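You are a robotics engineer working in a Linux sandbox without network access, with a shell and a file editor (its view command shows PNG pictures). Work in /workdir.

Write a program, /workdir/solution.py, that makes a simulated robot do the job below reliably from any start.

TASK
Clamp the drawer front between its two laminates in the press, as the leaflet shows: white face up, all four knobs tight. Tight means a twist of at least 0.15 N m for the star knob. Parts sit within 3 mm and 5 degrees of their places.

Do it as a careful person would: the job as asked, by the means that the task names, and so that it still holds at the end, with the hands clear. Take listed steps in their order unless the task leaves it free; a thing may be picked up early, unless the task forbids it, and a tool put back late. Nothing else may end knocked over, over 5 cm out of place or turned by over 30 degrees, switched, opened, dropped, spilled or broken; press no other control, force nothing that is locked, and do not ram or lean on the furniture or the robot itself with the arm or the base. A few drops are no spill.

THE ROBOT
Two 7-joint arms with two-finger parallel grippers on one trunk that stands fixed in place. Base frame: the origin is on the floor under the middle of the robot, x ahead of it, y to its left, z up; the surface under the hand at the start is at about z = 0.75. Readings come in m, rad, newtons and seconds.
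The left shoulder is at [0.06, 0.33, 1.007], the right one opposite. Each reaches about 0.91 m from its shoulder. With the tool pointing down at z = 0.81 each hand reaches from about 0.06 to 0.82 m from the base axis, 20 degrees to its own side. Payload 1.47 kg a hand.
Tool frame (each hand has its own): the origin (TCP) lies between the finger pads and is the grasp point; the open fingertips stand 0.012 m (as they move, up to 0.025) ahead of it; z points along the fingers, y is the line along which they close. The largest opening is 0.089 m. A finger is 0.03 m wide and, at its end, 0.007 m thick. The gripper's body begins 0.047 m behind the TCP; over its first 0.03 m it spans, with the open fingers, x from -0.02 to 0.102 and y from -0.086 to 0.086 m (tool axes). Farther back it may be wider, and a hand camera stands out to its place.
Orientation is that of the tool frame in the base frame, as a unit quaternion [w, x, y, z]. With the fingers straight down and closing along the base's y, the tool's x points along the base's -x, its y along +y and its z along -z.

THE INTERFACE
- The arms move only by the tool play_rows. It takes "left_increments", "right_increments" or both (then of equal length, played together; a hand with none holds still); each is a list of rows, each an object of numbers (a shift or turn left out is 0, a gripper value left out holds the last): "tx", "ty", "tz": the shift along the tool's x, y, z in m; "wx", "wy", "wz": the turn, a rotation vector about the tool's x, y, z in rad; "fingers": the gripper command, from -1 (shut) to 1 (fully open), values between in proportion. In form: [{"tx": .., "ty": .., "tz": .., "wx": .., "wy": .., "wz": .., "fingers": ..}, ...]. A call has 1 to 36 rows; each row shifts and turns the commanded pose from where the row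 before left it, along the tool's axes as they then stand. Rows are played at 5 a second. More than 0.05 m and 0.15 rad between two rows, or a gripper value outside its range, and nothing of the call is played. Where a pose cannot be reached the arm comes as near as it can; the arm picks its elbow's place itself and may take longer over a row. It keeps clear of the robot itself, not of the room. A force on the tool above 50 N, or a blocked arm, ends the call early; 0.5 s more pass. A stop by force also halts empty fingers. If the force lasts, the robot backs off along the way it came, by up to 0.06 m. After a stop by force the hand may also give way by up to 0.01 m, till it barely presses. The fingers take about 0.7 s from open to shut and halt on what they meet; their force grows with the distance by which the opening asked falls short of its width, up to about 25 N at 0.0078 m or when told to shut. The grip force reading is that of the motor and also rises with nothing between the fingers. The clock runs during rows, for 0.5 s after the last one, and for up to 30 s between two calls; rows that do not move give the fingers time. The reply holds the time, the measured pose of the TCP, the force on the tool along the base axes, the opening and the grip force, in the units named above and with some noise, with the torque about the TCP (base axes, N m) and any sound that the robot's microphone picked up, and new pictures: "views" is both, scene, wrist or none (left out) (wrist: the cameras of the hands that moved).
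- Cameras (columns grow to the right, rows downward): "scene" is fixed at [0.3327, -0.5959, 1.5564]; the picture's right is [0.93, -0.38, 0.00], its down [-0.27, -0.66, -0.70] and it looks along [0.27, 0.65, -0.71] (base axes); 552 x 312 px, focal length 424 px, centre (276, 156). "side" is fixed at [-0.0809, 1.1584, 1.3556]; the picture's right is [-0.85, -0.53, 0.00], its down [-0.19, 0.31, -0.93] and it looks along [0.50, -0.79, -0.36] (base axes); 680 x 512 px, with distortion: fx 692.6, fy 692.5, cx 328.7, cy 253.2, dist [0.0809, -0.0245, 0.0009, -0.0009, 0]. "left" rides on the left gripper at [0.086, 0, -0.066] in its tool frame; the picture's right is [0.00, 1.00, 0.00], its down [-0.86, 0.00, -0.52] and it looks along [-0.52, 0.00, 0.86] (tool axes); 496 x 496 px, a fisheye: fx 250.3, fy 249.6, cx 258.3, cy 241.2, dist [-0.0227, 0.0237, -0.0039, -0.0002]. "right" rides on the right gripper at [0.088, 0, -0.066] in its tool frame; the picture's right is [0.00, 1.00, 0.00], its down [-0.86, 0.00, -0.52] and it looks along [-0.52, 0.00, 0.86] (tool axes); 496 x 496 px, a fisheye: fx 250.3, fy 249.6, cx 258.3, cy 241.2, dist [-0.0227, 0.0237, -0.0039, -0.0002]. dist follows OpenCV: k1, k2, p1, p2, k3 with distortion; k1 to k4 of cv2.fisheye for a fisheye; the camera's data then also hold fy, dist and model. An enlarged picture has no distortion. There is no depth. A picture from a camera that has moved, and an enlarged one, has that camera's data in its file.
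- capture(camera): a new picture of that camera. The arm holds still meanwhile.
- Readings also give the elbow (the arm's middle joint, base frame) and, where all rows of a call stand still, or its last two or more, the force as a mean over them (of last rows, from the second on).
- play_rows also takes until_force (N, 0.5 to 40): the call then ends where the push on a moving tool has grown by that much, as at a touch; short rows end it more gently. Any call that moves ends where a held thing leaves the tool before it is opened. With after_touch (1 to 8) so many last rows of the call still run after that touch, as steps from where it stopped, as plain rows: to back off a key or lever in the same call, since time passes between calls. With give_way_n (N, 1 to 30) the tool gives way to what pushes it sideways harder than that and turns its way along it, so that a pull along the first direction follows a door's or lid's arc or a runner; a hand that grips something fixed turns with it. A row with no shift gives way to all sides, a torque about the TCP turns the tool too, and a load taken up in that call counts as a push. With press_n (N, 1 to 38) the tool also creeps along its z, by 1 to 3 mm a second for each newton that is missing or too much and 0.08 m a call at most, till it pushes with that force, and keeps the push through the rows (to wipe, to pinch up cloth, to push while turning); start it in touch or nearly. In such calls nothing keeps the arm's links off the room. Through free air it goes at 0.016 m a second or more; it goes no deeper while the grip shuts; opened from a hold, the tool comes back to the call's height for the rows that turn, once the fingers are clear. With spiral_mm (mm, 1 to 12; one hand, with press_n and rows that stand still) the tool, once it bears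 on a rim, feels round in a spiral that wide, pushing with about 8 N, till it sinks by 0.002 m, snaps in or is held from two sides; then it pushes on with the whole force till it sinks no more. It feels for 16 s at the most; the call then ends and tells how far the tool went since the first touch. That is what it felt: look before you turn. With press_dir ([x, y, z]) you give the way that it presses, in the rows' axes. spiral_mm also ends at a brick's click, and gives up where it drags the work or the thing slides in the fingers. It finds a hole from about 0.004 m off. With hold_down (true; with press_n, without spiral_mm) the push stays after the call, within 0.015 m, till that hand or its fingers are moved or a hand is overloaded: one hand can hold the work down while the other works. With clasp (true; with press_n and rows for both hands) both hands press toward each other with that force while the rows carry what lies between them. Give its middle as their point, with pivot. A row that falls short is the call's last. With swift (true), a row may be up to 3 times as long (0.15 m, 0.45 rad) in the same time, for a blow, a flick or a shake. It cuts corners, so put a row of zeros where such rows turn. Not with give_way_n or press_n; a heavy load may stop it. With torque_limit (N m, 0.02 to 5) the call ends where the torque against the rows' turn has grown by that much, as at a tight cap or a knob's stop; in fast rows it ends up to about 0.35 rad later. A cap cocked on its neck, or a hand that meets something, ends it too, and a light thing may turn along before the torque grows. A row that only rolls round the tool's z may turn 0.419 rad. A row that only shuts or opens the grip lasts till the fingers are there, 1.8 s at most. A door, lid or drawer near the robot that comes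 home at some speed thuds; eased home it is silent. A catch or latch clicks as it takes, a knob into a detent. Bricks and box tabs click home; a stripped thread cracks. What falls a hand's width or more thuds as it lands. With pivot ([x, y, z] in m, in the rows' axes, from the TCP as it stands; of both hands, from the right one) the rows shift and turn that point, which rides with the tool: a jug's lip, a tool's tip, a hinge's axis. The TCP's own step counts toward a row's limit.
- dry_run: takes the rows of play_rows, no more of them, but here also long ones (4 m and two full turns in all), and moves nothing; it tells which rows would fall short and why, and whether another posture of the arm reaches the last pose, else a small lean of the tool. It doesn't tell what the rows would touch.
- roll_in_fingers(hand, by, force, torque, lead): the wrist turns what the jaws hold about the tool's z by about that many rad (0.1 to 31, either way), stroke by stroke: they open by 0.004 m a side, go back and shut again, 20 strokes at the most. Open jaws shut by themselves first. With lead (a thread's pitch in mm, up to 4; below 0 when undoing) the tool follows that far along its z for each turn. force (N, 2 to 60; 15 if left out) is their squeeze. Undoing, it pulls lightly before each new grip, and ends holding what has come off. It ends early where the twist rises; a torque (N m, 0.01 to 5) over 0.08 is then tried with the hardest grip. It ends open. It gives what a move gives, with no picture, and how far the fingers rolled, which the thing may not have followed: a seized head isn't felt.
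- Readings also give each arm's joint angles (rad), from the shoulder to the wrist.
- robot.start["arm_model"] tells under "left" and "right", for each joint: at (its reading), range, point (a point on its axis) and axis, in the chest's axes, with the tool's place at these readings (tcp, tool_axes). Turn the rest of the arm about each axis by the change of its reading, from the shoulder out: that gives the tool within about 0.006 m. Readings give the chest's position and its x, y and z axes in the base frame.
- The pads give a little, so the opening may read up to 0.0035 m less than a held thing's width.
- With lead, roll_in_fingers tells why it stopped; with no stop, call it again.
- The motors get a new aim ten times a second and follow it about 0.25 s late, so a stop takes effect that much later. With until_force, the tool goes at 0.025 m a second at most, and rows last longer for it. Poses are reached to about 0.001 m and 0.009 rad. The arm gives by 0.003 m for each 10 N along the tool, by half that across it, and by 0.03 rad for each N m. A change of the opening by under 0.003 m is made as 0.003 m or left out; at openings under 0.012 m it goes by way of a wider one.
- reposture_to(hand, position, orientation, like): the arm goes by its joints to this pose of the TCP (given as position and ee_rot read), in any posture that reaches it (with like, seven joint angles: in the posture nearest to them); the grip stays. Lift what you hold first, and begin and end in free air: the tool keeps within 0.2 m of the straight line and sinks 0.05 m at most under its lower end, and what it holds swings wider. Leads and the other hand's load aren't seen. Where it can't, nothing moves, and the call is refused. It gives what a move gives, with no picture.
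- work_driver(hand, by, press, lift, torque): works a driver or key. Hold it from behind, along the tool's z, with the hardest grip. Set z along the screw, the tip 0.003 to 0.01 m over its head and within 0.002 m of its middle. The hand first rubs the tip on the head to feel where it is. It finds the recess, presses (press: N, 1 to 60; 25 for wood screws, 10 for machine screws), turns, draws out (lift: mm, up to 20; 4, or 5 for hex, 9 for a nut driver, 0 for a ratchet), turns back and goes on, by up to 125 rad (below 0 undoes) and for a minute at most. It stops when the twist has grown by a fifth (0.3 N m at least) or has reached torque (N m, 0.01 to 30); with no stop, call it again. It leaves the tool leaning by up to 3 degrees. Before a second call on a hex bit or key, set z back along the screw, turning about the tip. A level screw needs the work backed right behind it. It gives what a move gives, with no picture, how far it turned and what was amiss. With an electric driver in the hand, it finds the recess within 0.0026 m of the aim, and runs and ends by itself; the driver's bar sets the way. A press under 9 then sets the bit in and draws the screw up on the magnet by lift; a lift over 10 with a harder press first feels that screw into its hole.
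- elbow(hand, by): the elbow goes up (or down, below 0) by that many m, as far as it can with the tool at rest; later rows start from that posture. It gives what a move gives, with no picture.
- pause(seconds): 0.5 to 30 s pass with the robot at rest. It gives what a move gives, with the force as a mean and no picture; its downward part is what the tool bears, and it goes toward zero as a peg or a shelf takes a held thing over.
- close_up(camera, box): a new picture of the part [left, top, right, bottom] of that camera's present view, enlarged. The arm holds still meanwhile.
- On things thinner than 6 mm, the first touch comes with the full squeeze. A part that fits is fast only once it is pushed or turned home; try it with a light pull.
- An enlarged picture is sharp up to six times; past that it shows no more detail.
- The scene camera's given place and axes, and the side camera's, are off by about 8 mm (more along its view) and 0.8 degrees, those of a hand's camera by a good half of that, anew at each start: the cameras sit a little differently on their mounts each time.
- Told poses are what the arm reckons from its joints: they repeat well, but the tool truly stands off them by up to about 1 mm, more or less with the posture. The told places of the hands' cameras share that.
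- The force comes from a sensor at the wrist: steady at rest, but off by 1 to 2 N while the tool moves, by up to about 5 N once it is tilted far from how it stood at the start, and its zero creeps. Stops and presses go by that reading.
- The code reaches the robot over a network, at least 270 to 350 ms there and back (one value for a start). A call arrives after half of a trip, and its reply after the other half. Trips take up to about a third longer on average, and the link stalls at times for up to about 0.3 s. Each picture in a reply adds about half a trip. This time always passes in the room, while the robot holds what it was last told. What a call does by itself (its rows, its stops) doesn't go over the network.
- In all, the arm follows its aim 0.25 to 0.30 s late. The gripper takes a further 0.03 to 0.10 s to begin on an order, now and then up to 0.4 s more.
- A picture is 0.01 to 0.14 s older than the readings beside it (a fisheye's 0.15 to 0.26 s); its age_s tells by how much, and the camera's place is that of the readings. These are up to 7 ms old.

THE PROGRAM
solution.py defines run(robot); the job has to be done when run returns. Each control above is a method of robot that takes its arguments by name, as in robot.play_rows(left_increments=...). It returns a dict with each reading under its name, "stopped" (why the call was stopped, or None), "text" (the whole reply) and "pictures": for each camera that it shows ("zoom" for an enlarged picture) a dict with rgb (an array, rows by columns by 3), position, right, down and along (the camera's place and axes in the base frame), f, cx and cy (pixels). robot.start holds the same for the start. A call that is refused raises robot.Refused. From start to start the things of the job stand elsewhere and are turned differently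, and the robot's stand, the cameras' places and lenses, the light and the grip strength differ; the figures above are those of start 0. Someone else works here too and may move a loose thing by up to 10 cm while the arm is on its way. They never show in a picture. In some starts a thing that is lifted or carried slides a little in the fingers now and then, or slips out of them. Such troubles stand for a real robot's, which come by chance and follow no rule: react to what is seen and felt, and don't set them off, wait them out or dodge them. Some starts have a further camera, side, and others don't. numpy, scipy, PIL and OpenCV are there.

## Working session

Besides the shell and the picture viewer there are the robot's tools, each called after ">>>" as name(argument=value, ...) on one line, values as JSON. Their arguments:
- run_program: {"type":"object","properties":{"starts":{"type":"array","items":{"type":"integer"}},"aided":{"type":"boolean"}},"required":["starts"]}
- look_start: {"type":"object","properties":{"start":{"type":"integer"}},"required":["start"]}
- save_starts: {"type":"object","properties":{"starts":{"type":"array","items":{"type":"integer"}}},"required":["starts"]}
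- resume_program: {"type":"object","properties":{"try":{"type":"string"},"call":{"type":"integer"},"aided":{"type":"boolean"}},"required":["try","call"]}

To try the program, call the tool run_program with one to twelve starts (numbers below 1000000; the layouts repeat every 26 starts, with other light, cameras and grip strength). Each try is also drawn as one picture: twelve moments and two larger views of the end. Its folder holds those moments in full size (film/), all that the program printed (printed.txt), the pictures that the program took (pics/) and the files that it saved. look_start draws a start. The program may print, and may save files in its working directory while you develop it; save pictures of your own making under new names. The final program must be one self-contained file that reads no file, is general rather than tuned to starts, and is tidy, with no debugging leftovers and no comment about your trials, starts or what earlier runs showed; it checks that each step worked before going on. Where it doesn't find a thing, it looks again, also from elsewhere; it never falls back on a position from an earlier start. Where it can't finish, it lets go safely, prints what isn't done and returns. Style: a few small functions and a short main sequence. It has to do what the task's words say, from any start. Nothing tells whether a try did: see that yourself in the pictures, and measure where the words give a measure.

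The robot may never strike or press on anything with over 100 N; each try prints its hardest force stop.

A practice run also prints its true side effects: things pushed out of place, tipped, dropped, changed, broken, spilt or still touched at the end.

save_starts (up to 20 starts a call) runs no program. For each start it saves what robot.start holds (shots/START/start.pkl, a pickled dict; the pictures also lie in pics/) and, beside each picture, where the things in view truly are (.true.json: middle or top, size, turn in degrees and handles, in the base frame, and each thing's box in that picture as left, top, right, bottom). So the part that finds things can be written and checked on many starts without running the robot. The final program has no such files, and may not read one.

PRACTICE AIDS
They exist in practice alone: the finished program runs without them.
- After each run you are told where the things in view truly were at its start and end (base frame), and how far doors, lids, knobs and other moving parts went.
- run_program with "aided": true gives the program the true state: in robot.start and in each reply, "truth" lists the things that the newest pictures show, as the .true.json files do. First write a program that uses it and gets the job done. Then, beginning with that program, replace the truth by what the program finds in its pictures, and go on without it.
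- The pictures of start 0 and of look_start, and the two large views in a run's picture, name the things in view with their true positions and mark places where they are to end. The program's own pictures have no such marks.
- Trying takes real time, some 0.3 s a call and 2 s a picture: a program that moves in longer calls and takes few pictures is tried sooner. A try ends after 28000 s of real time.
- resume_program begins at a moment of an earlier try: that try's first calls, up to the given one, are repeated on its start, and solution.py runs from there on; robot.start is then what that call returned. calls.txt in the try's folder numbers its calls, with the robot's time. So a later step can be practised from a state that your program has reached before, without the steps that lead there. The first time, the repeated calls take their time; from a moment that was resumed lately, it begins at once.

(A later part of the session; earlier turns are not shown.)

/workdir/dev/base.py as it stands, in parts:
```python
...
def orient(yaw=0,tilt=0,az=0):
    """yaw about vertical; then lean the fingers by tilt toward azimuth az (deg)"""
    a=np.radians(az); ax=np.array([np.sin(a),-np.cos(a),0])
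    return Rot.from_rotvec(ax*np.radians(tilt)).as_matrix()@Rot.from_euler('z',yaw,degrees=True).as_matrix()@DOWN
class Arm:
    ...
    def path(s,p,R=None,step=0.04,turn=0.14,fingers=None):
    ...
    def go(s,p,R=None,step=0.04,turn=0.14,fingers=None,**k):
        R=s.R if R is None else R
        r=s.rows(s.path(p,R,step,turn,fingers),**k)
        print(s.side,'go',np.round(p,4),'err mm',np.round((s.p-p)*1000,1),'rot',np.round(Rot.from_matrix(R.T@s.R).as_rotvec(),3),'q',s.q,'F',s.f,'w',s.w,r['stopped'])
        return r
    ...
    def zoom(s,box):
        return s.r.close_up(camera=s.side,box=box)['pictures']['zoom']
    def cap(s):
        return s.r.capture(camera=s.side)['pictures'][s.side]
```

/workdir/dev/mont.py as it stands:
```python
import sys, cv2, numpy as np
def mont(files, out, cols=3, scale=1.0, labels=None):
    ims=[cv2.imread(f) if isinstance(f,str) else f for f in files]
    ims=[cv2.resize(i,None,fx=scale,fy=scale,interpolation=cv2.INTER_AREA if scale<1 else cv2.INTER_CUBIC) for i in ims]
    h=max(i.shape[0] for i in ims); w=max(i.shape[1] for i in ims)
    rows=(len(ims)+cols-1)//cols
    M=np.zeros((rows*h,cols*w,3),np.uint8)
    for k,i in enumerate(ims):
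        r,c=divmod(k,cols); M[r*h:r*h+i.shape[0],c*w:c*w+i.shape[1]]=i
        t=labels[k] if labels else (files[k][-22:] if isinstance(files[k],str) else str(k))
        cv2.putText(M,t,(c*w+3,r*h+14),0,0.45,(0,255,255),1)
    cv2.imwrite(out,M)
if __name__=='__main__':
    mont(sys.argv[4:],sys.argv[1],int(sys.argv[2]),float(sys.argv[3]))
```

View /workdir/v/m1.png

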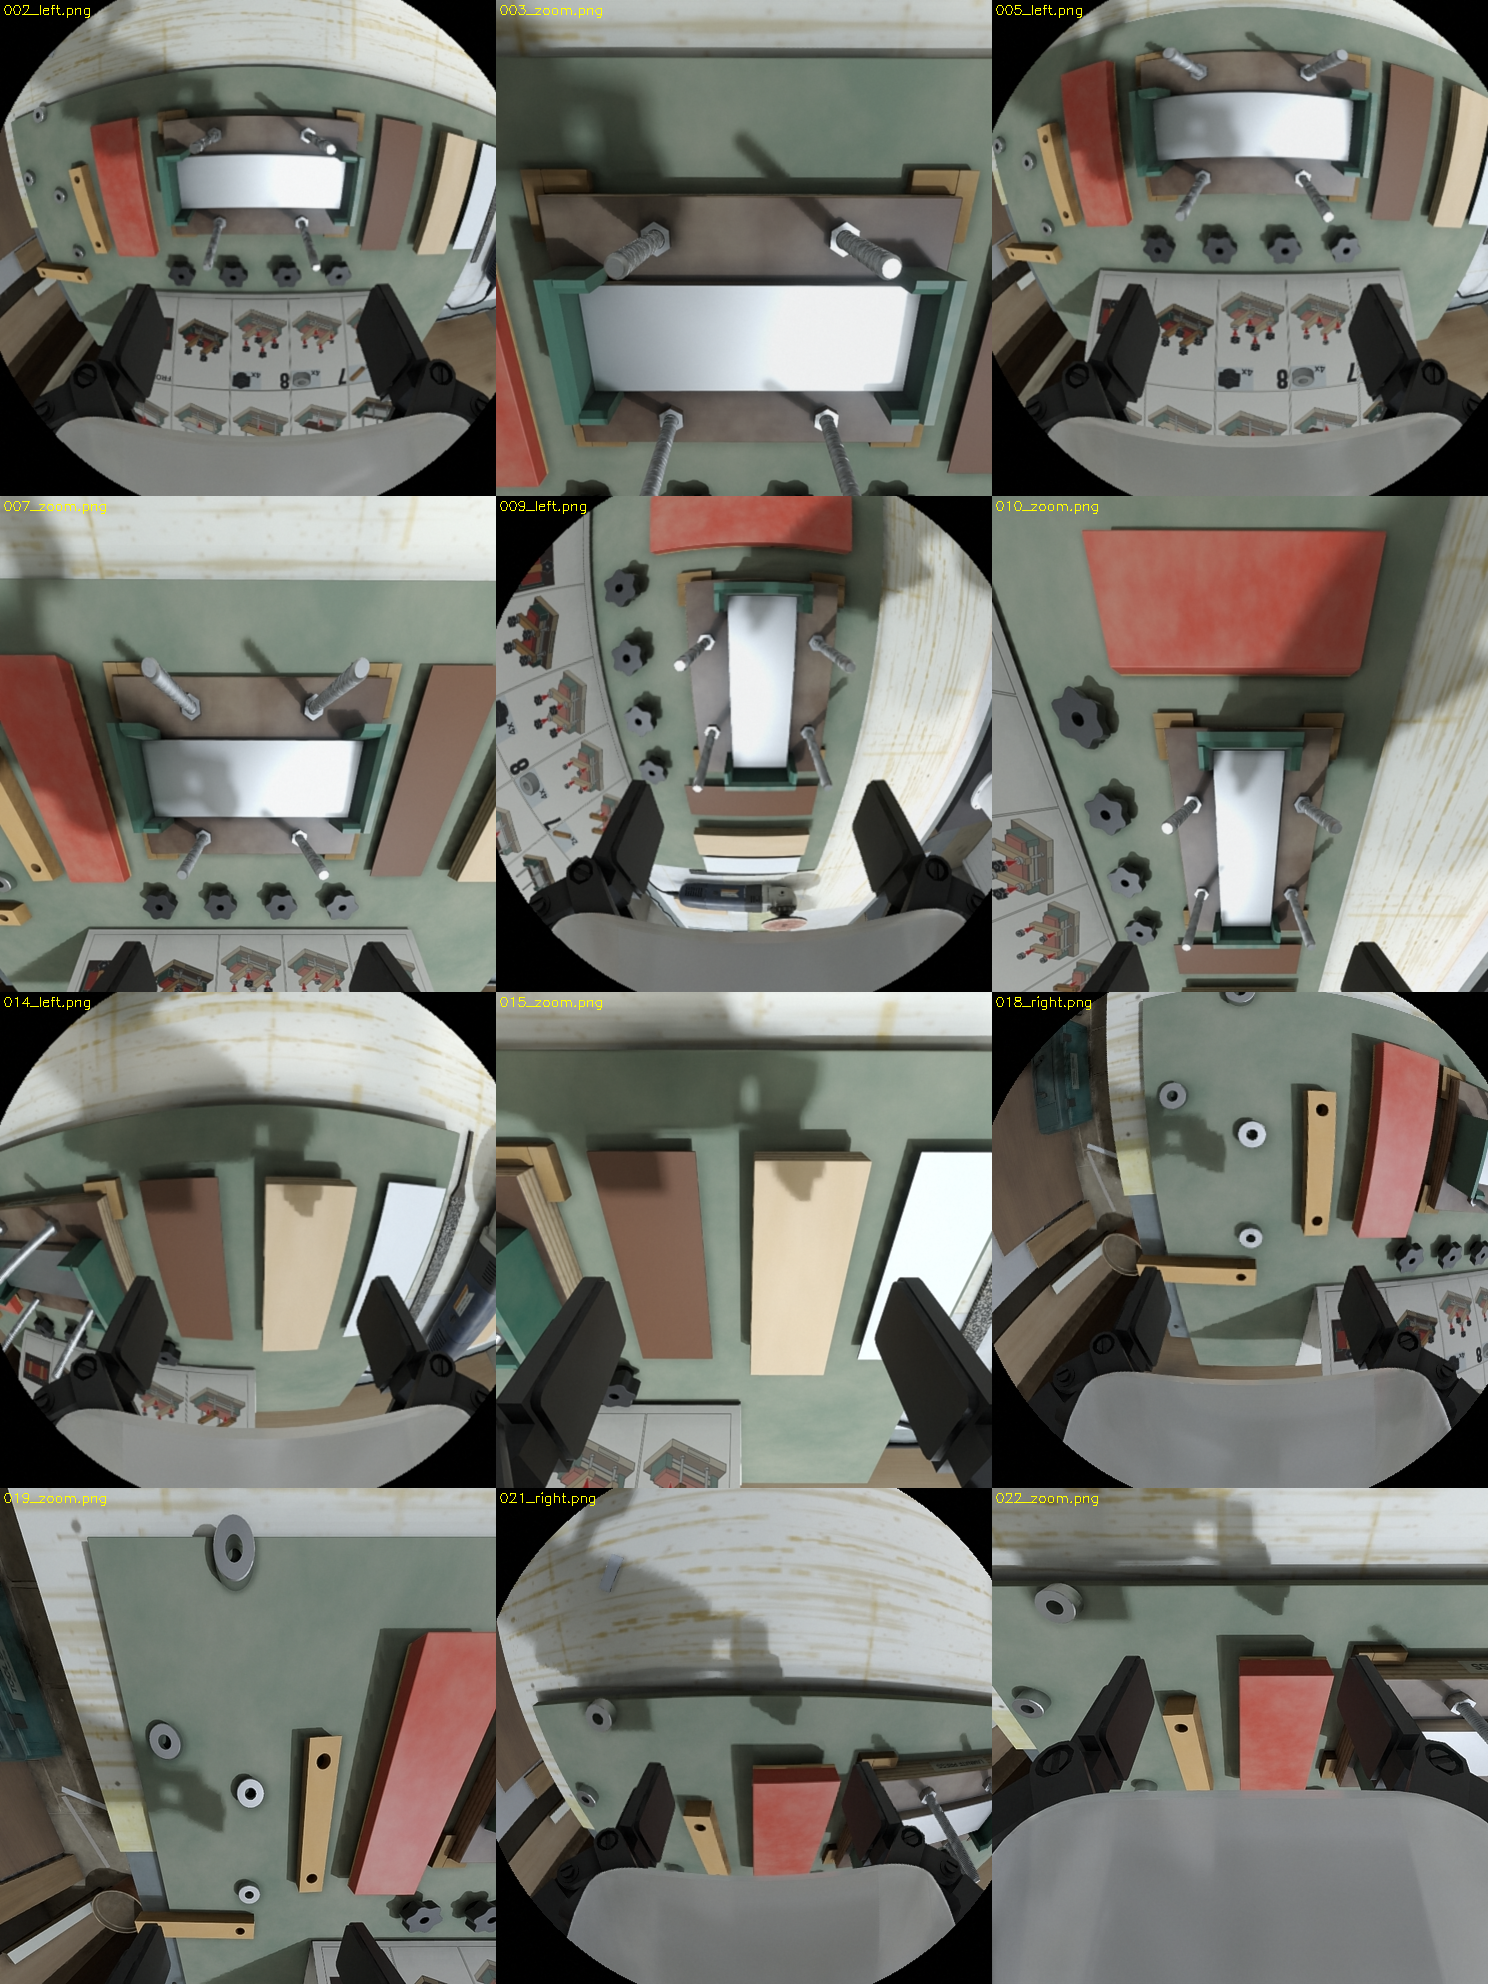

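```bash
cd /workdir; python3 dev/mont.py v/m1.png 4 0.8 $(for i in 1 2 3 4 5 6; do echo shots/$i/pics/000_left.png shots/$i/pics/000_right.png; done);  cd runs/004_start0/pics; python3 ../../../dev/mont.py ../../../v/m2.png 3 1 021_right.png 025_right.png 027_right.png 029_right.png 032_right.png 034_right.png; cd /workdir; python3 -c "
import pickle,numpy as np
from scipy.spatial.transform import Rotation as Rot
np.set_printoptions(precision=4,suppress=True,linewidth=200)
for s in range(26):
    d=pickle.load(open(f'shots/{s}/start.pkl','rb'))
    o=[]
    for h in ('left','right'):
        p=d['pictures'][h]; q=d[h+'_ee_rot']; R=Rot.from_quat([*q[1:],q[0]]).as_matrix()
        o+=[R.T@(p['position']-d[h+'_position']), R.T@p['along'],p['f'],p['cx'],p['cy'], d[h+'_joint angles'][6]]
    print(s,*o)
"
```

```text
0 [ 0.0855 -0.0005 -0.0661] [-0.5169  0.0006  0.8561] 250.3 258.3 241.2 -2.599 [ 0.0871  0.0005 -0.0663] [-0.5178  0.0008  0.8554] 250.3 258.3 241.2 -2.414
1 [ 0.0855 -0.0004 -0.0663] [-0.5181 -0.0001  0.8553] 250.3 258.3 241.2 -2.601 [ 0.0859  0.0005 -0.0667] [-0.5175 -0.0006  0.8557] 250.3 258.3 241.2 -2.431
2 [ 0.0858 -0.0002 -0.0661] [-0.5166 -0.0016  0.8562] 250.3 258.3 241.2 -2.658 [ 0.0858  0.0004 -0.0668] [-0.5165  0.0007  0.8563] 250.3 258.3 241.2 -2.409
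3 [ 0.0856 -0.0005 -0.066 ] [-0.5165 -0.0013  0.8564] 250.3 258.3 241.2 -2.634 [ 0.0857  0.0003 -0.0667] [-0.517  -0.0007  0.856 ] 250.3 258.3 241.2 -2.436
4 [ 0.0858 -0.0001 -0.0659] [-0.5182 -0.0015  0.8553] 250.3 258.3 241.2 -2.456 [ 0.0859  0.0002 -0.0668] [-0.5179 -0.0011  0.8554] 250.3 258.3 241.2 -2.429
5 [ 0.0855 -0.0003 -0.0661] [-0.5163 -0.0013  0.8565] 250.3 258.3 241.2 -2.428 [ 0.0857  0.0003 -0.0671] [-0.516  -0.0003  0.8565] 250.3 258.3 241.2 -2.417
6 [ 0.0856 -0.0003 -0.066 ] [-0.5171  0.0008  0.8559] 250.3 258.3 241.2 -2.541 [ 0.0858  0.0004 -0.0666] [-0.5183  0.0019  0.8552] 250.3 258.3 241.2 -2.445
7 [ 0.0857 -0.0004 -0.066 ] [-0.5177 -0.0015  0.8555] 250.3 258.3 241.2 -2.428 [ 0.0857  0.0003 -0.067 ] [-0.5167 -0.002   0.8562] 250.3 258.3 241.2 -2.433
8 [ 0.0858 -0.0004 -0.0661] [-0.5181 -0.0008  0.8553] 250.3 258.3 241.2 -2.609 [ 0.0857  0.0008 -0.0667] [-0.5177 -0.001   0.8556] 250.3 258.3 241.2 -2.41
9 [ 0.0858 -0.0004 -0.0658] [-0.5166 -0.0012  0.8562] 250.3 258.3 241.2 -2.669 [ 0.0857  0.0004 -0.0668] [-0.5157 -0.0016  0.8567] 250.3 258.3 241.2 -2.429
10 [ 0.0855 -0.0004 -0.0659] [-0.5156 -0.0008  0.8569] 250.3 258.3 241.2 -2.784 [ 0.0858  0.0004 -0.0666] [-0.5156 -0.0004  0.8569] 250.3 258.3 241.2 -2.613
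11 [ 0.0857 -0.0002 -0.0662] [-0.5182 -0.0009  0.8552] 250.3 258.3 241.2 -2.353 [ 0.0858  0.0007 -0.0667] [-0.5188 -0.0009  0.8549] 250.3 258.3 241.2 2.47
12 [ 0.0859 -0.0006 -0.0661] [-0.5182  0.0013  0.8552] 250.3 258.3 241.2 -2.508 [ 0.0855  0.0005 -0.0668] [-0.5173  0.0008  0.8558] 250.3 258.3 241.2 -2.468
13 [ 0.0856 -0.0003 -0.0662] [-0.517   0.0011  0.856 ] 250.3 258.3 241.2 -2.67 [ 0.0859  0.0008 -0.0668] [-0.5177  0.0016  0.8556] 250.3 258.3 241.2 -2.438
14 [ 0.0858 -0.0002 -0.066 ] [-0.5175 -0.002   0.8557] 250.3 258.3 241.2 -2.625 [ 0.0845  0.0008 -0.0646] [-0.5175 -0.0013  0.8557] 250.3 258.3 241.2 2.677
15 [ 0.0858 -0.0007 -0.0661] [-0.5164  0.0007  0.8564] 250.3 258.3 241.2 -2.433 [ 0.0882  0.0005 -0.0653] [-0.5169 -0.0005  0.8561] 250.3 258.3 241.2 -2.414
16 [ 0.0856 -0.0007 -0.0657] [-0.5175  0.      0.8557] 250.3 258.3 241.2 -2.655 [ 0.086   0.0005 -0.0667] [-0.5168  0.0002  0.8562] 250.3 258.3 241.2 -2.564
17 [ 0.0857 -0.0004 -0.066 ] [-0.5182 -0.001   0.8553] 250.3 258.3 241.2 -2.454 [ 0.0856  0.0004 -0.0671] [-0.5176 -0.0002  0.8557] 250.3 258.3 241.2 -2.374
18 [ 0.0856 -0.0006 -0.0661] [-0.5155  0.0021  0.8569] 250.3 258.3 241.2 -2.428 [ 0.0861  0.0006 -0.0666] [-0.5159  0.0009  0.8566] 250.3 258.3 241.2 -2.414
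19 [ 0.0861 -0.0008 -0.066 ] [-0.517  -0.0018  0.856 ] 250.3 258.3 241.2 -2.669 [ 0.0855  0.0003 -0.0665] [-0.516  -0.0013  0.8565] 250.3 258.3 241.2 -2.433
20 [ 0.0857 -0.0003 -0.0657] [-0.517  -0.0013  0.856 ] 250.3 258.3 241.2 -2.674 [ 0.0858  0.0007 -0.0668] [-0.5167 -0.0015  0.8562] 250.3 258.3 241.2 -2.431
21 [ 0.0857  0.     -0.0659] [-0.5165 -0.0002  0.8563] 250.3 258.3 241.2 -2.431 [ 0.0858  0.0004 -0.0667] [-0.5158  0.0009  0.8567] 250.3 258.3 241.2 -2.457
22 [ 0.0856 -0.0004 -0.0662] [-0.5179 -0.0007  0.8554] 250.3 258.3 241.2 2.288 [ 0.0856  0.0004 -0.0666] [-0.5181 -0.0021  0.8553] 250.3 258.3 241.2 -2.402
23 [ 0.0858 -0.0003 -0.0658] [-0.5172  0.0011  0.8559] 250.3 258.3 241.2 -2.662 [ 0.0855  0.0006 -0.0668] [-0.5175  0.0002  0.8557] 250.3 258.3 241.2 -2.4
24 [ 0.086  -0.0004 -0.0662] [-0.5182 -0.0009  0.8552] 250.3 258.3 241.2 -2.344 [ 0.0857  0.001  -0.0668] [-0.5188 -0.0019  0.8549] 250.3 258.3 241.2 -2.47
25 [ 0.0859 -0.0002 -0.0662] [-0.5168 -0.0013  0.8561] 250.3 258.3 241.2 -2.426 [ 0.0859  0.0006 -0.067 ] [-0.5168 -0.0009  0.8562] 250.3 258.3 241.2 -2.402
```

View /workdir/v/m1.png

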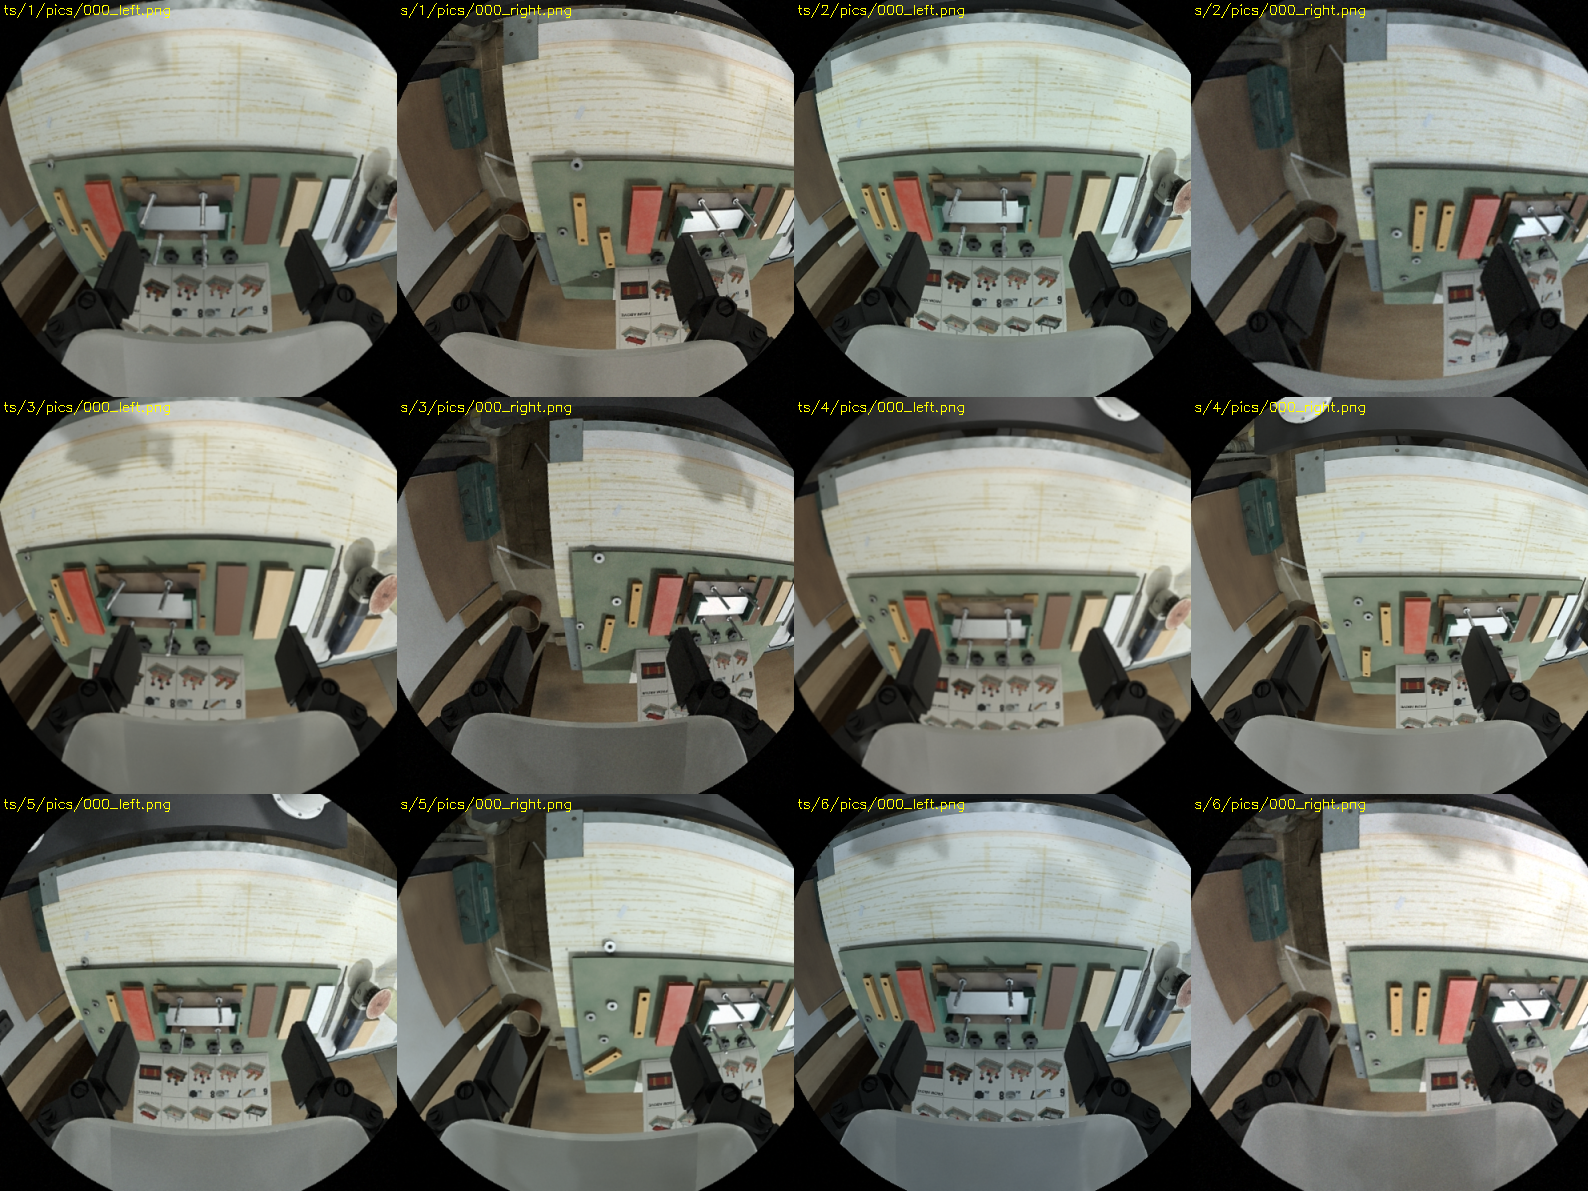

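View /workdir/v/m2.png

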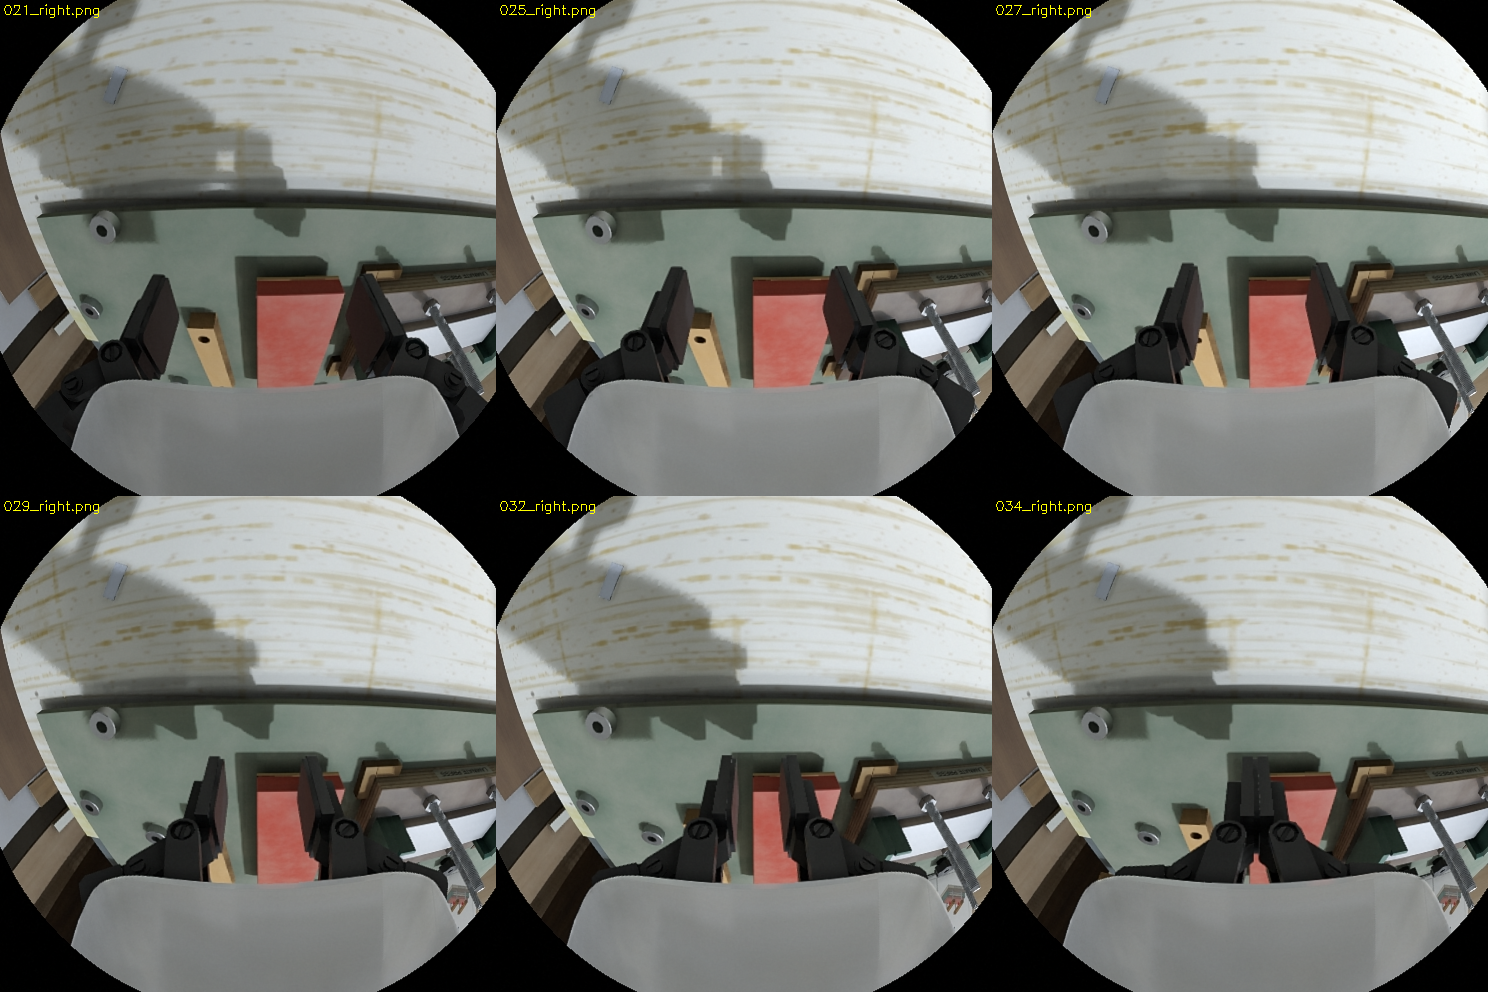

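```bash
cd /workdir; cat > dev/truth.py <<'E'
import json,glob
def truth(s):
    th={}
    for f in glob.glob(f'/workdir/shots/{s%26}/pics/*.true.json'):
        for t in json.load(open(f))['things']:
            th[(t['name'],tuple(t['centre']))]=t
    return [th[k] for k in sorted(th)]
E
cat > dev/lay.py <<'E'
import sys; sys.path.insert(0,'dev')
from truth import truth
import numpy as np, cv2
M=np.full((900,1100,3),255,np.uint8)
def px(x,y): return int(100+(y+0.5)*1000),int((x-0.35)*1600)
for s in range(26):
    T=truth(s); py=[t for t in T if t['name']=='red pressing block'][0]['centre'][1]+0.16
    for t in T:
        if t['tilt'] or t['centre'][2]<0.765 and t['name']=='steel spacer': print(s,t['name'],t['centre'],'rel y %.3f'%(t['centre'][1]-py),t['size'],t['tilt'],t['foot_top_z'],t['yaw'])
    S=[t for t in T if t['name']=='steel spacer']; B=[t for t in T if t['name']=='clamping bar']
    d=[]
    for a in S:
        m=min(np.hypot(*(np.array(a['centre'])-b['centre'])[:2]) for b in S if b is not a)-0.022
        for b in B:
            v=(np.array(a['centre'])-b['centre'])[:2]; c,sn=np.cos(np.radians(b['yaw'])),np.sin(np.radians(b['yaw']))
            u=np.array([c*v[0]+sn*v[1],-sn*v[0]+c*v[1]]); e=np.maximum(np.abs(u)-[0.063,0.011],0)
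            m=min(m,np.hypot(*e)-0.011)
        d.append(round(m*1000))
    print('   start',s,'py',round(py,3),'gaps',d)
E
python3 dev/lay.py; python3 - <<'E'
import json,glob,numpy as np
from scipy.spatial.transform import Rotation as Rot
for f in sorted(glob.glob('/workdir/runs/004_start0/pics/*right.json')): print(f[-14:],json.load(open(f))['position'])
E
grep 'right go' runs/004_start0/printed.txt
```

```text
   start 0 py 0.115 gaps [79, 49, 32, 20]
1 steel spacer [0.679, -0.336, 0.755] rel y -0.401 [0.022, 0.022, 0.01] 180 [0.75, 0.76] -22.0
   start 1 py 0.065 gaps [52, 23, 58, 42]
2 steel spacer [0.528, -0.271, 0.755] rel y -0.386 [0.022, 0.022, 0.01] 0 [0.75, 0.76] 31.0
   start 2 py 0.115 gaps [79, 24, 33, 62]
   start 3 py 0.115 gaps [81, 21, 51, 20]
4 steel spacer [0.628, -0.339, 0.755] rel y -0.404 [0.022, 0.022, 0.01] 180 [0.75, 0.76] 82.0
   start 4 py 0.065 gaps [25, 21, 40, 55]
5 steel spacer [0.456, -0.187, 0.755] rel y -0.302 [0.022, 0.022, 0.01] 0 [0.75, 0.76] -177.0
   start 5 py 0.115 gaps [93, 33, 33, 35]
6 steel spacer [0.54, -0.27, 0.755] rel y -0.385 [0.022, 0.022, 0.01] 0 [0.75, 0.76] -36.0
6 steel spacer [0.739, -0.273, 0.76] rel y -0.388 [0.022, 0.022, 0.01] 90 [0.746, 0.775] -9.0
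   start 6 py 0.115 gaps [77, 38, 47, 47]
7 steel spacer [0.442, -0.158, 0.755] rel y -0.273 [0.022, 0.022, 0.01] 180 [0.75, 0.76] 24.0
   start 7 py 0.115 gaps [89, 37, 68, 68]
8 steel spacer [0.572, -0.276, 0.76] rel y -0.391 [0.022, 0.022, 0.01] 90 [0.746, 0.775] 178.0
8 steel spacer [0.654, -0.274, 0.76] rel y -0.389 [0.022, 0.022, 0.01] 90 [0.746, 0.775] -11.0
   start 8 py 0.115 gaps [60, 60, 39, 36]
   start 9 py 0.115 gaps [21, 15, 23, 23]
10 steel spacer [0.464, -0.116, 0.755] rel y -0.331 [0.022, 0.022, 0.01] 0 [0.75, 0.76] 63.0
   start 10 py 0.215 gaps [74, 36, 36, 54]
11 steel spacer [0.556, -0.178, 0.755] rel y -0.393 [0.022, 0.022, 0.01] 0 [0.75, 0.76] 29.0
   start 11 py 0.215 gaps [97, 48, 22, 23]
12 steel spacer [0.621, -0.19, 0.755] rel y -0.405 [0.022, 0.022, 0.01] 180 [0.75, 0.76] -36.0
   start 12 py 0.215 gaps [47, 75, 19, 24]
13 steel spacer [0.434, -0.267, 0.755] rel y -0.382 [0.022, 0.022, 0.01] 0 [0.75, 0.76] 7.0
13 steel spacer [0.676, -0.286, 0.755] rel y -0.401 [0.022, 0.022, 0.01] 180 [0.75, 0.76] -20.0
   start 13 py 0.115 gaps [126, 51, 46, 46]
14 steel spacer [0.507, -0.389, 0.755] rel y -0.404 [0.022, 0.022, 0.01] 180 [0.75, 0.76] 173.0
   start 14 py 0.015 gaps [120, 22, 22, 39]
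15 steel spacer [0.447, -0.19, 0.755] rel y -0.305 [0.022, 0.022, 0.01] 180 [0.75, 0.76] 21.0
   start 15 py 0.115 gaps [84, 37, 32, 33]
16 steel spacer [0.56, -0.285, 0.755] rel y -0.400 [0.022, 0.022, 0.01] 0 [0.75, 0.76] -77.0
   start 16 py 0.115 gaps [89, 36, 19, 19]
17 steel spacer [0.46, -0.278, 0.76] rel y -0.293 [0.022, 0.022, 0.01] 90 [0.746, 0.775] -73.0
   start 17 py 0.015 gaps [71, 49, 28, 24]
18 steel spacer [0.478, -0.228, 0.755] rel y -0.393 [0.022, 0.022, 0.01] 0 [0.75, 0.76] -122.0
   start 18 py 0.165 gaps [115, 21, 17, 22]
19 steel spacer [0.446, -0.184, 0.755] rel y -0.299 [0.022, 0.022, 0.01] 180 [0.75, 0.76] 12.0
   start 19 py 0.115 gaps [100, 39, 67, 39]
   start 20 py 0.115 gaps [108, 33, 33, 31]
21 steel spacer [0.458, -0.196, 0.755] rel y -0.361 [0.022, 0.022, 0.01] 0 [0.75, 0.76] -71.0
21 steel spacer [0.656, -0.221, 0.76] rel y -0.386 [0.022, 0.022, 0.01] 90 [0.746, 0.775] -9.0
   start 21 py 0.165 gaps [128, 56, 3, 3]
22 steel spacer [0.431, -0.199, 0.755] rel y -0.364 [0.022, 0.022, 0.01] 0 [0.75, 0.76] 121.0
   start 22 py 0.165 gaps [117, 37, 37, 53]
   start 23 py 0.065 gaps [49, 57, 40, 53]
24 steel spacer [0.502, -0.181, 0.755] rel y -0.396 [0.022, 0.022, 0.01] 0 [0.75, 0.76] 39.0
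   start 24 py 0.215 gaps [147, 28, 26, 26]
25 steel spacer [0.425, -0.163, 0.755] rel y -0.278 [0.022, 0.022, 0.01] 0 [0.75, 0.76] 158.0
   start 25 py 0.115 gaps [111, 70, 26, 31]
000_right.json [0.3246, -0.2114, 1.0854]
018_right.json [0.5733, -0.1687, 0.966]
021_right.json [0.4131, -0.0699, 0.8966]
025_right.json [0.413, -0.07, 0.8965]
027_right.json [0.413, -0.07, 0.8965]
029_right.json [0.413, -0.07, 0.8965]
032_right.json [0.413, -0.07, 0.8965]
034_right.json [0.4131, -0.07, 0.8965]
right go [ 0.66 -0.17  0.9 ] err mm [ 0.5  0.9 -0.2] rot [0.    0.002 0.   ] q [ 2.78  -0.78  -2.225  1.408 -0.627  1.258 -2.534] F [ 0.1  0.2 -0.4] w 0.0888 None
right go [ 0.5  -0.07  0.83] err mm [ 0.1 -0.7  0.4] rot [ 0.002 -0.002  0.002] q [ 2.735 -0.567 -2.114  2.023 -0.628  0.906 -2.175] F [-0.3  0.  -0.2] w 0.0888 None
```

```bash
cd /workdir; cat > dev/e1.py <<'E'
def run(robot):
    L=Arm(robot,'left'); Rr=Arm(robot,'right')
    T=robot.start['truth']
    S=[t for t in T if t['name']=='steel spacer' and t['centre'][2]<0.765]
    for t in S:
        c=np.array(t['centre'])
        Rr.go([min(c[0]+0.02,0.70),c[1]-0.02,0.88],orient(0)); p=Rr.cap()
        v=c-p['position']; x=np.array([v@p['right'],v@p['down'],v@p['along']]); th=np.arctan2(np.hypot(*x[:2]),x[2]); u=x[:2]/np.hypot(*x[:2])*th*250+[258,241]
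        Rr.zoom([u[0]-60,u[1]-60,u[0]+60,u[1]+60])
E
cat dev/base.py dev/e1.py > solution.py
```

```text
(no output)
```

>>> run_program(starts=[6,8,17,21,13], aided=true)

```text
start 6: the program ran to its end; ended at 6 s after 6 calls; force stops 0; side effects: none; picture: runs/005_start6/film.png
truly, at the start (base frame, m): brown backing laminate middle [0.605, 0.275, 0.779], turned 0.0 degrees; plywood drawer front middle [0.605, 0.361, 0.785], turned 0.0 degrees; white face laminate middle [0.605, 0.447, 0.779], turned 0.0 degrees; red pressing block middle [0.605, -0.045, 0.787], turned 0.0 degrees; clamping bar middle [0.605, -0.117, 0.777], turned 0.0 degrees; clamping bar middle [0.605, -0.171, 0.777], turned 0.0 degrees; steel spacer middle [0.54, -0.27, 0.755], turned -36.0 degrees; steel spacer middle [0.739, -0.273, 0.76], turned -9.0 degrees; steel spacer middle [0.68, -0.23, 0.773], turned 111.0 degrees; steel spacer middle [0.788, -0.225, 0.773], turned -13.0 degrees; star knob middle [0.725, 0.22, 0.779], turned -90.0 degrees; star knob middle [0.725, 0.15, 0.779], turned -90.0 degrees; star knob middle [0.725, 0.08, 0.779], turned -90.0 degrees; star knob middle [0.714, 0.023, 0.779], turned 2.0 degrees; laminate chip middle [0.39, -0.165, 0.751], turned -30.0 degrees; laminate press middle [0.595, 0.115, 0.823], turned -90.0 degrees
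truly, at the end (base frame, m): brown backing laminate middle [0.605, 0.275, 0.779], turned 0.0 degrees; plywood drawer front middle [0.605, 0.361, 0.785], turned 0.0 degrees; white face laminate middle [0.605, 0.447, 0.779], turned 0.0 degrees; red pressing block middle [0.605, -0.045, 0.787], turned 0.0 degrees; clamping bar middle [0.605, -0.117, 0.777], turned 0.0 degrees; clamping bar middle [0.605, -0.171, 0.777], turned 0.0 degrees; steel spacer middle [0.54, -0.27, 0.755], turned -36.0 degrees; steel spacer middle [0.739, -0.273, 0.76], turned -9.0 degrees; steel spacer middle [0.68, -0.23, 0.773], turned 111.0 degrees; steel spacer middle [0.788, -0.225, 0.773], turned -13.0 degrees; star knob middle [0.725, 0.22, 0.779], turned -90.0 degrees; star knob middle [0.725, 0.15, 0.779], turned -90.0 degrees; star knob middle [0.725, 0.08, 0.779], turned -90.0 degrees; star knob middle [0.714, 0.023, 0.779], turned 2.0 degrees; laminate press middle [0.595, 0.115, 0.823], turned -90.0 degrees; laminate chip middle [0.39, -0.165, 0.751], turned -30.0 degrees
right go [ 0.56 -0.29  0.88] err mm [ 0.   0.2 -0.1] rot [ 0.     0.002 -0.002] q [ 6.800e-02  2.060e-01  1.200e-02  2.049e+00 -3.000e-03  8.880e-01
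 -3.060e+00] F [ 0.  -0.2  0.1] w 0.0888 None
right go [ 0.7   -0.293  0.88 ] err mm [0.4 0.3 1. ] rot [ 0.     0.002 -0.002] q [ 0.012  0.672  0.066  1.34  -0.045  1.133 -3.06 ] F [0.2 0.1 0.2] w 0.0888 None

start 8: the program ran to its end; ended at 6 s after 6 calls; force stops 0; side effects: none; picture: runs/005_start8/film.png
truly, at the start (base frame, m): brown backing laminate middle [0.605, 0.275, 0.779], turned 0.0 degrees; plywood drawer front middle [0.605, 0.361, 0.785], turned 0.0 degrees; white face laminate middle [0.605, 0.447, 0.779], turned 0.0 degrees; red pressing block middle [0.605, -0.045, 0.787], turned 0.0 degrees; clamping bar middle [0.605, -0.117, 0.777], turned 0.0 degrees; clamping bar middle [0.605, -0.171, 0.777], turned 0.0 degrees; steel spacer middle [0.572, -0.276, 0.76], turned 178.0 degrees; steel spacer middle [0.715, -0.217, 0.773], turned 28.0 degrees; steel spacer middle [0.715, -0.156, 0.773], turned 123.0 degrees; steel spacer middle [0.654, -0.274, 0.76], turned -11.0 degrees; star knob middle [0.725, 0.22, 0.779], turned -90.0 degrees; star knob middle [0.725, 0.15, 0.779], turned -90.0 degrees; star knob middle [0.725, 0.08, 0.779], turned -90.0 degrees; star knob middle [0.725, 0.01, 0.779], turned -90.0 degrees; laminate press middle [0.595, 0.115, 0.823], turned -90.0 degrees; laminate chip middle [0.39, -0.165, 0.751], turned -30.0 degrees
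truly, at the end (base frame, m): brown backing laminate middle [0.605, 0.275, 0.779], turned 0.0 degrees; plywood drawer front middle [0.605, 0.361, 0.785], turned 0.0 degrees; white face laminate middle [0.605, 0.447, 0.779], turned 0.0 degrees; red pressing block middle [0.605, -0.045, 0.787], turned 0.0 degrees; clamping bar middle [0.605, -0.117, 0.777], turned 0.0 degrees; clamping bar middle [0.605, -0.171, 0.777], turned 0.0 degrees; steel spacer middle [0.572, -0.276, 0.76], turned 178.0 degrees; steel spacer middle [0.715, -0.217, 0.773], turned 28.0 degrees; steel spacer middle [0.715, -0.156, 0.773], turned 123.0 degrees; steel spacer middle [0.654, -0.274, 0.76], turned -11.0 degrees; star knob middle [0.725, 0.22, 0.779], turned -90.0 degrees; star knob middle [0.725, 0.15, 0.779], turned -90.0 degrees; star knob middle [0.725, 0.08, 0.779], turned -90.0 degrees; star knob middle [0.725, 0.01, 0.779], turned -90.0 degrees; laminate press middle [0.595, 0.115, 0.823], turned -90.0 degrees; laminate chip middle [0.39, -0.165, 0.751], turned -30.0 degrees
right go [ 0.592 -0.296  0.88 ] err mm [-0.2  0.8  0.2] rot [0.    0.004 0.002] q [ 2.257 -0.583 -2.032  1.88  -0.599  1.065 -2.67 ] F [-0.2  0.   0. ] w 0.0888 None
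right go [ 0.674 -0.294  0.88 ] err mm [ 0.  -0.4 -0.5] rot [0.002 0.004 0.002] q [ 2.541 -0.801 -2.197  1.47  -0.668  1.218 -2.707] F [ 0.1 -0.1  0.2] w 0.0888 None

start 17: the program ran to its end; ended at 3 s after 3 calls; force stops 0; side effects: none; picture: runs/005_start17/film.png
truly, at the start (base frame, m): brown backing laminate middle [0.605, 0.175, 0.779], turned 0.0 degrees; plywood drawer front middle [0.605, 0.261, 0.785], turned 0.0 degrees; white face laminate middle [0.605, 0.347, 0.779], turned 0.0 degrees; red pressing block middle [0.605, -0.145, 0.787], turned 0.0 degrees; clamping bar middle [0.674, -0.208, 0.777], turned 6.0 degrees; clamping bar middle [0.605, -0.271, 0.777], turned 0.0 degrees; steel spacer middle [0.46, -0.278, 0.76], turned -73.0 degrees; steel spacer middle [0.623, -0.342, 0.773], turned -177.0 degrees; steel spacer middle [0.712, -0.254, 0.773], turned 80.0 degrees; steel spacer middle [0.768, -0.23, 0.773], turned 132.0 degrees; star knob middle [0.725, 0.12, 0.779], turned -90.0 degrees; star knob middle [0.725, 0.05, 0.779], turned -90.0 degrees; star knob middle [0.725, -0.02, 0.779], turned -90.0 degrees; star knob middle [0.725, -0.09, 0.779], turned -90.0 degrees; laminate chip middle [0.39, -0.265, 0.751], turned -30.0 degrees; laminate press middle [0.595, 0.015, 0.823], turned -90.0 degrees
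truly, at the end (base frame, m): brown backing laminate middle [0.605, 0.175, 0.779], turned 0.0 degrees; plywood drawer front middle [0.605, 0.261, 0.785], turned 0.0 degrees; white face laminate middle [0.605, 0.347, 0.779], turned 0.0 degrees; red pressing block middle [0.605, -0.145, 0.787], turned 0.0 degrees; clamping bar middle [0.674, -0.208, 0.777], turned 6.0 degrees; clamping bar middle [0.605, -0.271, 0.777], turned 0.0 degrees; steel spacer middle [0.46, -0.278, 0.76], turned -73.0 degrees; steel spacer middle [0.623, -0.342, 0.773], turned -177.0 degrees; steel spacer middle [0.712, -0.254, 0.773], turned 80.0 degrees; steel spacer middle [0.768, -0.23, 0.773], turned 132.0 degrees; star knob middle [0.725, 0.12, 0.779], turned -90.0 degrees; star knob middle [0.725, 0.05, 0.779], turned -90.0 degrees; star knob middle [0.725, -0.02, 0.779], turned -90.0 degrees; star knob middle [0.725, -0.09, 0.779], turned -90.0 degrees; laminate chip middle [0.39, -0.265, 0.751], turned -30.0 degrees; laminate press middle [0.595, 0.015, 0.823], turned -90.0 degrees
right go [ 0.48  -0.298  0.88 ] err mm [-0.  -0.5 -0.7] rot [0.    0.004 0.   ] q [ 1.686 -0.785 -1.456  2.285 -0.871  1.161 -2.417] F [ 0.3  0.2 -0.2] w 0.0889 None

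start 21: the program ran to its end; ended at 6 s after 6 calls; force stops 0; side effects: none; picture: runs/005_start21/film.png
truly, at the start (base frame, m): brown backing laminate middle [0.605, 0.325, 0.779], turned 0.0 degrees; plywood drawer front middle [0.605, 0.411, 0.785], turned 0.0 degrees; white face laminate middle [0.605, 0.497, 0.779], turned 0.0 degrees; red pressing block middle [0.605, 0.005, 0.787], turned 0.0 degrees; clamping bar middle [0.605, -0.067, 0.777], turned 0.0 degrees; clamping bar middle [0.738, -0.094, 0.777], turned -84.0 degrees; steel spacer middle [0.458, -0.196, 0.755], turned -71.0 degrees; steel spacer middle [0.599, -0.145, 0.773], turned 167.0 degrees; steel spacer middle [0.656, -0.221, 0.76], turned -9.0 degrees; steel spacer middle [0.673, -0.203, 0.773], turned -109.0 degrees; star knob middle [0.725, 0.27, 0.779], turned -90.0 degrees; star knob middle [0.725, 0.2, 0.779], turned -90.0 degrees; star knob middle [0.725, 0.13, 0.779], turned -90.0 degrees; star knob middle [0.705, 0.073, 0.779], turned 7.0 degrees; laminate chip middle [0.39, -0.115, 0.751], turned -30.0 degrees; laminate press middle [0.595, 0.165, 0.823], turned -90.0 degrees
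truly, at the end (base frame, m): brown backing laminate middle [0.605, 0.325, 0.779], turned 0.0 degrees; plywood drawer front middle [0.605, 0.411, 0.785], turned 0.0 degrees; white face laminate middle [0.605, 0.497, 0.779], turned 0.0 degrees; red pressing block middle [0.605, 0.005, 0.787], turned 0.0 degrees; clamping bar middle [0.605, -0.067, 0.777], turned 0.0 degrees; clamping bar middle [0.738, -0.094, 0.777], turned -84.0 degrees; steel spacer middle [0.458, -0.196, 0.755], turned -71.0 degrees; steel spacer middle [0.599, -0.145, 0.773], turned 167.0 degrees; steel spacer middle [0.656, -0.221, 0.76], turned -9.0 degrees; steel spacer middle [0.673, -0.203, 0.773], turned -109.0 degrees; star knob middle [0.725, 0.27, 0.779], turned -90.0 degrees; star knob middle [0.725, 0.2, 0.779], turned -90.0 degrees; star knob middle [0.725, 0.13, 0.779], turned -90.0 degrees; star knob middle [0.705, 0.073, 0.779], turned 7.0 degrees; laminate chip middle [0.39, -0.115, 0.751], turned -30.0 degrees; laminate press middle [0.595, 0.165, 0.823], turned -90.0 degrees
right go [ 0.478 -0.216  0.88 ] err mm [ 0.3 -1.  -0.1] rot [0.    0.002 0.002] q [ 1.520e+00 -2.000e-03 -1.257e+00  2.309e+00  0.000e+00  8.340e-01
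 -2.876e+00] F [-0.1  0.1 -0.4] w 0.0888 None
right go [ 0.676 -0.241  0.88 ] err mm [-0.4  2.3  0.2] rot [-0.002  0.004  0.   ] q [ 0.271  0.604 -0.166  1.463  0.108  1.087 -3.058] F [ 0.3 -0.1  0.4] w 0.0888 None

start 13: the program ran to its end; ended at 8 s after 6 calls; force stops 0; side effects: none; picture: runs/005_start13/film.png
truly, at the start (base frame, m): brown backing laminate middle [0.605, 0.275, 0.779], turned 0.0 degrees; plywood drawer front middle [0.605, 0.361, 0.785], turned 0.0 degrees; white face laminate middle [0.605, 0.447, 0.779], turned 0.0 degrees; red pressing block middle [0.605, -0.045, 0.787], turned 0.0 degrees; clamping bar middle [0.605, -0.117, 0.777], turned 0.0 degrees; clamping bar middle [0.605, -0.171, 0.777], turned 0.0 degrees; steel spacer middle [0.434, -0.267, 0.755], turned 7.0 degrees; steel spacer middle [0.736, -0.245, 0.773], turned 30.0 degrees; steel spacer middle [0.749, -0.178, 0.773], turned -64.0 degrees; steel spacer middle [0.676, -0.286, 0.755], turned -20.0 degrees; star knob middle [0.725, 0.22, 0.779], turned -90.0 degrees; star knob middle [0.725, 0.15, 0.779], turned -90.0 degrees; star knob middle [0.725, 0.08, 0.779], turned -90.0 degrees; star knob middle [0.725, 0.01, 0.779], turned -90.0 degrees; laminate press middle [0.595, 0.115, 0.823], turned -90.0 degrees; laminate chip middle [0.39, -0.165, 0.751], turned -30.0 degrees
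truly, at the end (base frame, m): brown backing laminate middle [0.605, 0.275, 0.779], turned 0.0 degrees; plywood drawer front middle [0.605, 0.361, 0.785], turned 0.0 degrees; white face laminate middle [0.605, 0.447, 0.779], turned 0.0 degrees; red pressing block middle [0.605, -0.045, 0.787], turned 0.0 degrees; clamping bar middle [0.605, -0.117, 0.777], turned 0.0 degrees; clamping bar middle [0.605, -0.171, 0.777], turned 0.0 degrees; steel spacer middle [0.434, -0.267, 0.755], turned 7.0 degrees; steel spacer middle [0.736, -0.245, 0.773], turned 30.0 degrees; steel spacer middle [0.749, -0.178, 0.773], turned -64.0 degrees; steel spacer middle [0.676, -0.286, 0.755], turned -20.0 degrees; star knob middle [0.725, 0.22, 0.779], turned -90.0 degrees; star knob middle [0.725, 0.15, 0.779], turned -90.0 degrees; star knob middle [0.725, 0.08, 0.779], turned -90.0 degrees; star knob middle [0.725, 0.01, 0.779], turned -90.0 degrees; laminate press middle [0.595, 0.115, 0.823], turned -90.0 degrees; laminate chip middle [0.39, -0.165, 0.751], turned -30.0 degrees
right go [ 0.454 -0.287  0.88 ] err mm [-0.4  1.2  0. ] rot [0. 0. 0.] q [ 0.897 -0.169 -0.778  2.442 -0.161  0.827 -2.906] F [-0.2  0.1  0. ] w 0.0888 None
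right go [ 0.696 -0.306  0.88 ] err mm [-0.1 -0.2  0.1] rot [0.    0.002 0.   ] q [-0.045  0.653  0.115  1.377 -0.077  1.119 -3.061] F [0.  0.  0.3] w 0.0888 None
```

```bash
cd /workdir; python3 dev/mont.py v/m1.png 3 1 runs/005_start*/pics/*zoom.png; ls runs/005_start*/pics/*zoom.png
```

```text
runs/005_start13/pics/003_zoom.png
runs/005_start13/pics/007_zoom.png
runs/005_start17/pics/003_zoom.png
runs/005_start21/pics/003_zoom.png
runs/005_start21/pics/006_zoom.png
runs/005_start6/pics/003_zoom.png
runs/005_start6/pics/007_zoom.png
runs/005_start8/pics/003_zoom.png
runs/005_start8/pics/006_zoom.png
```

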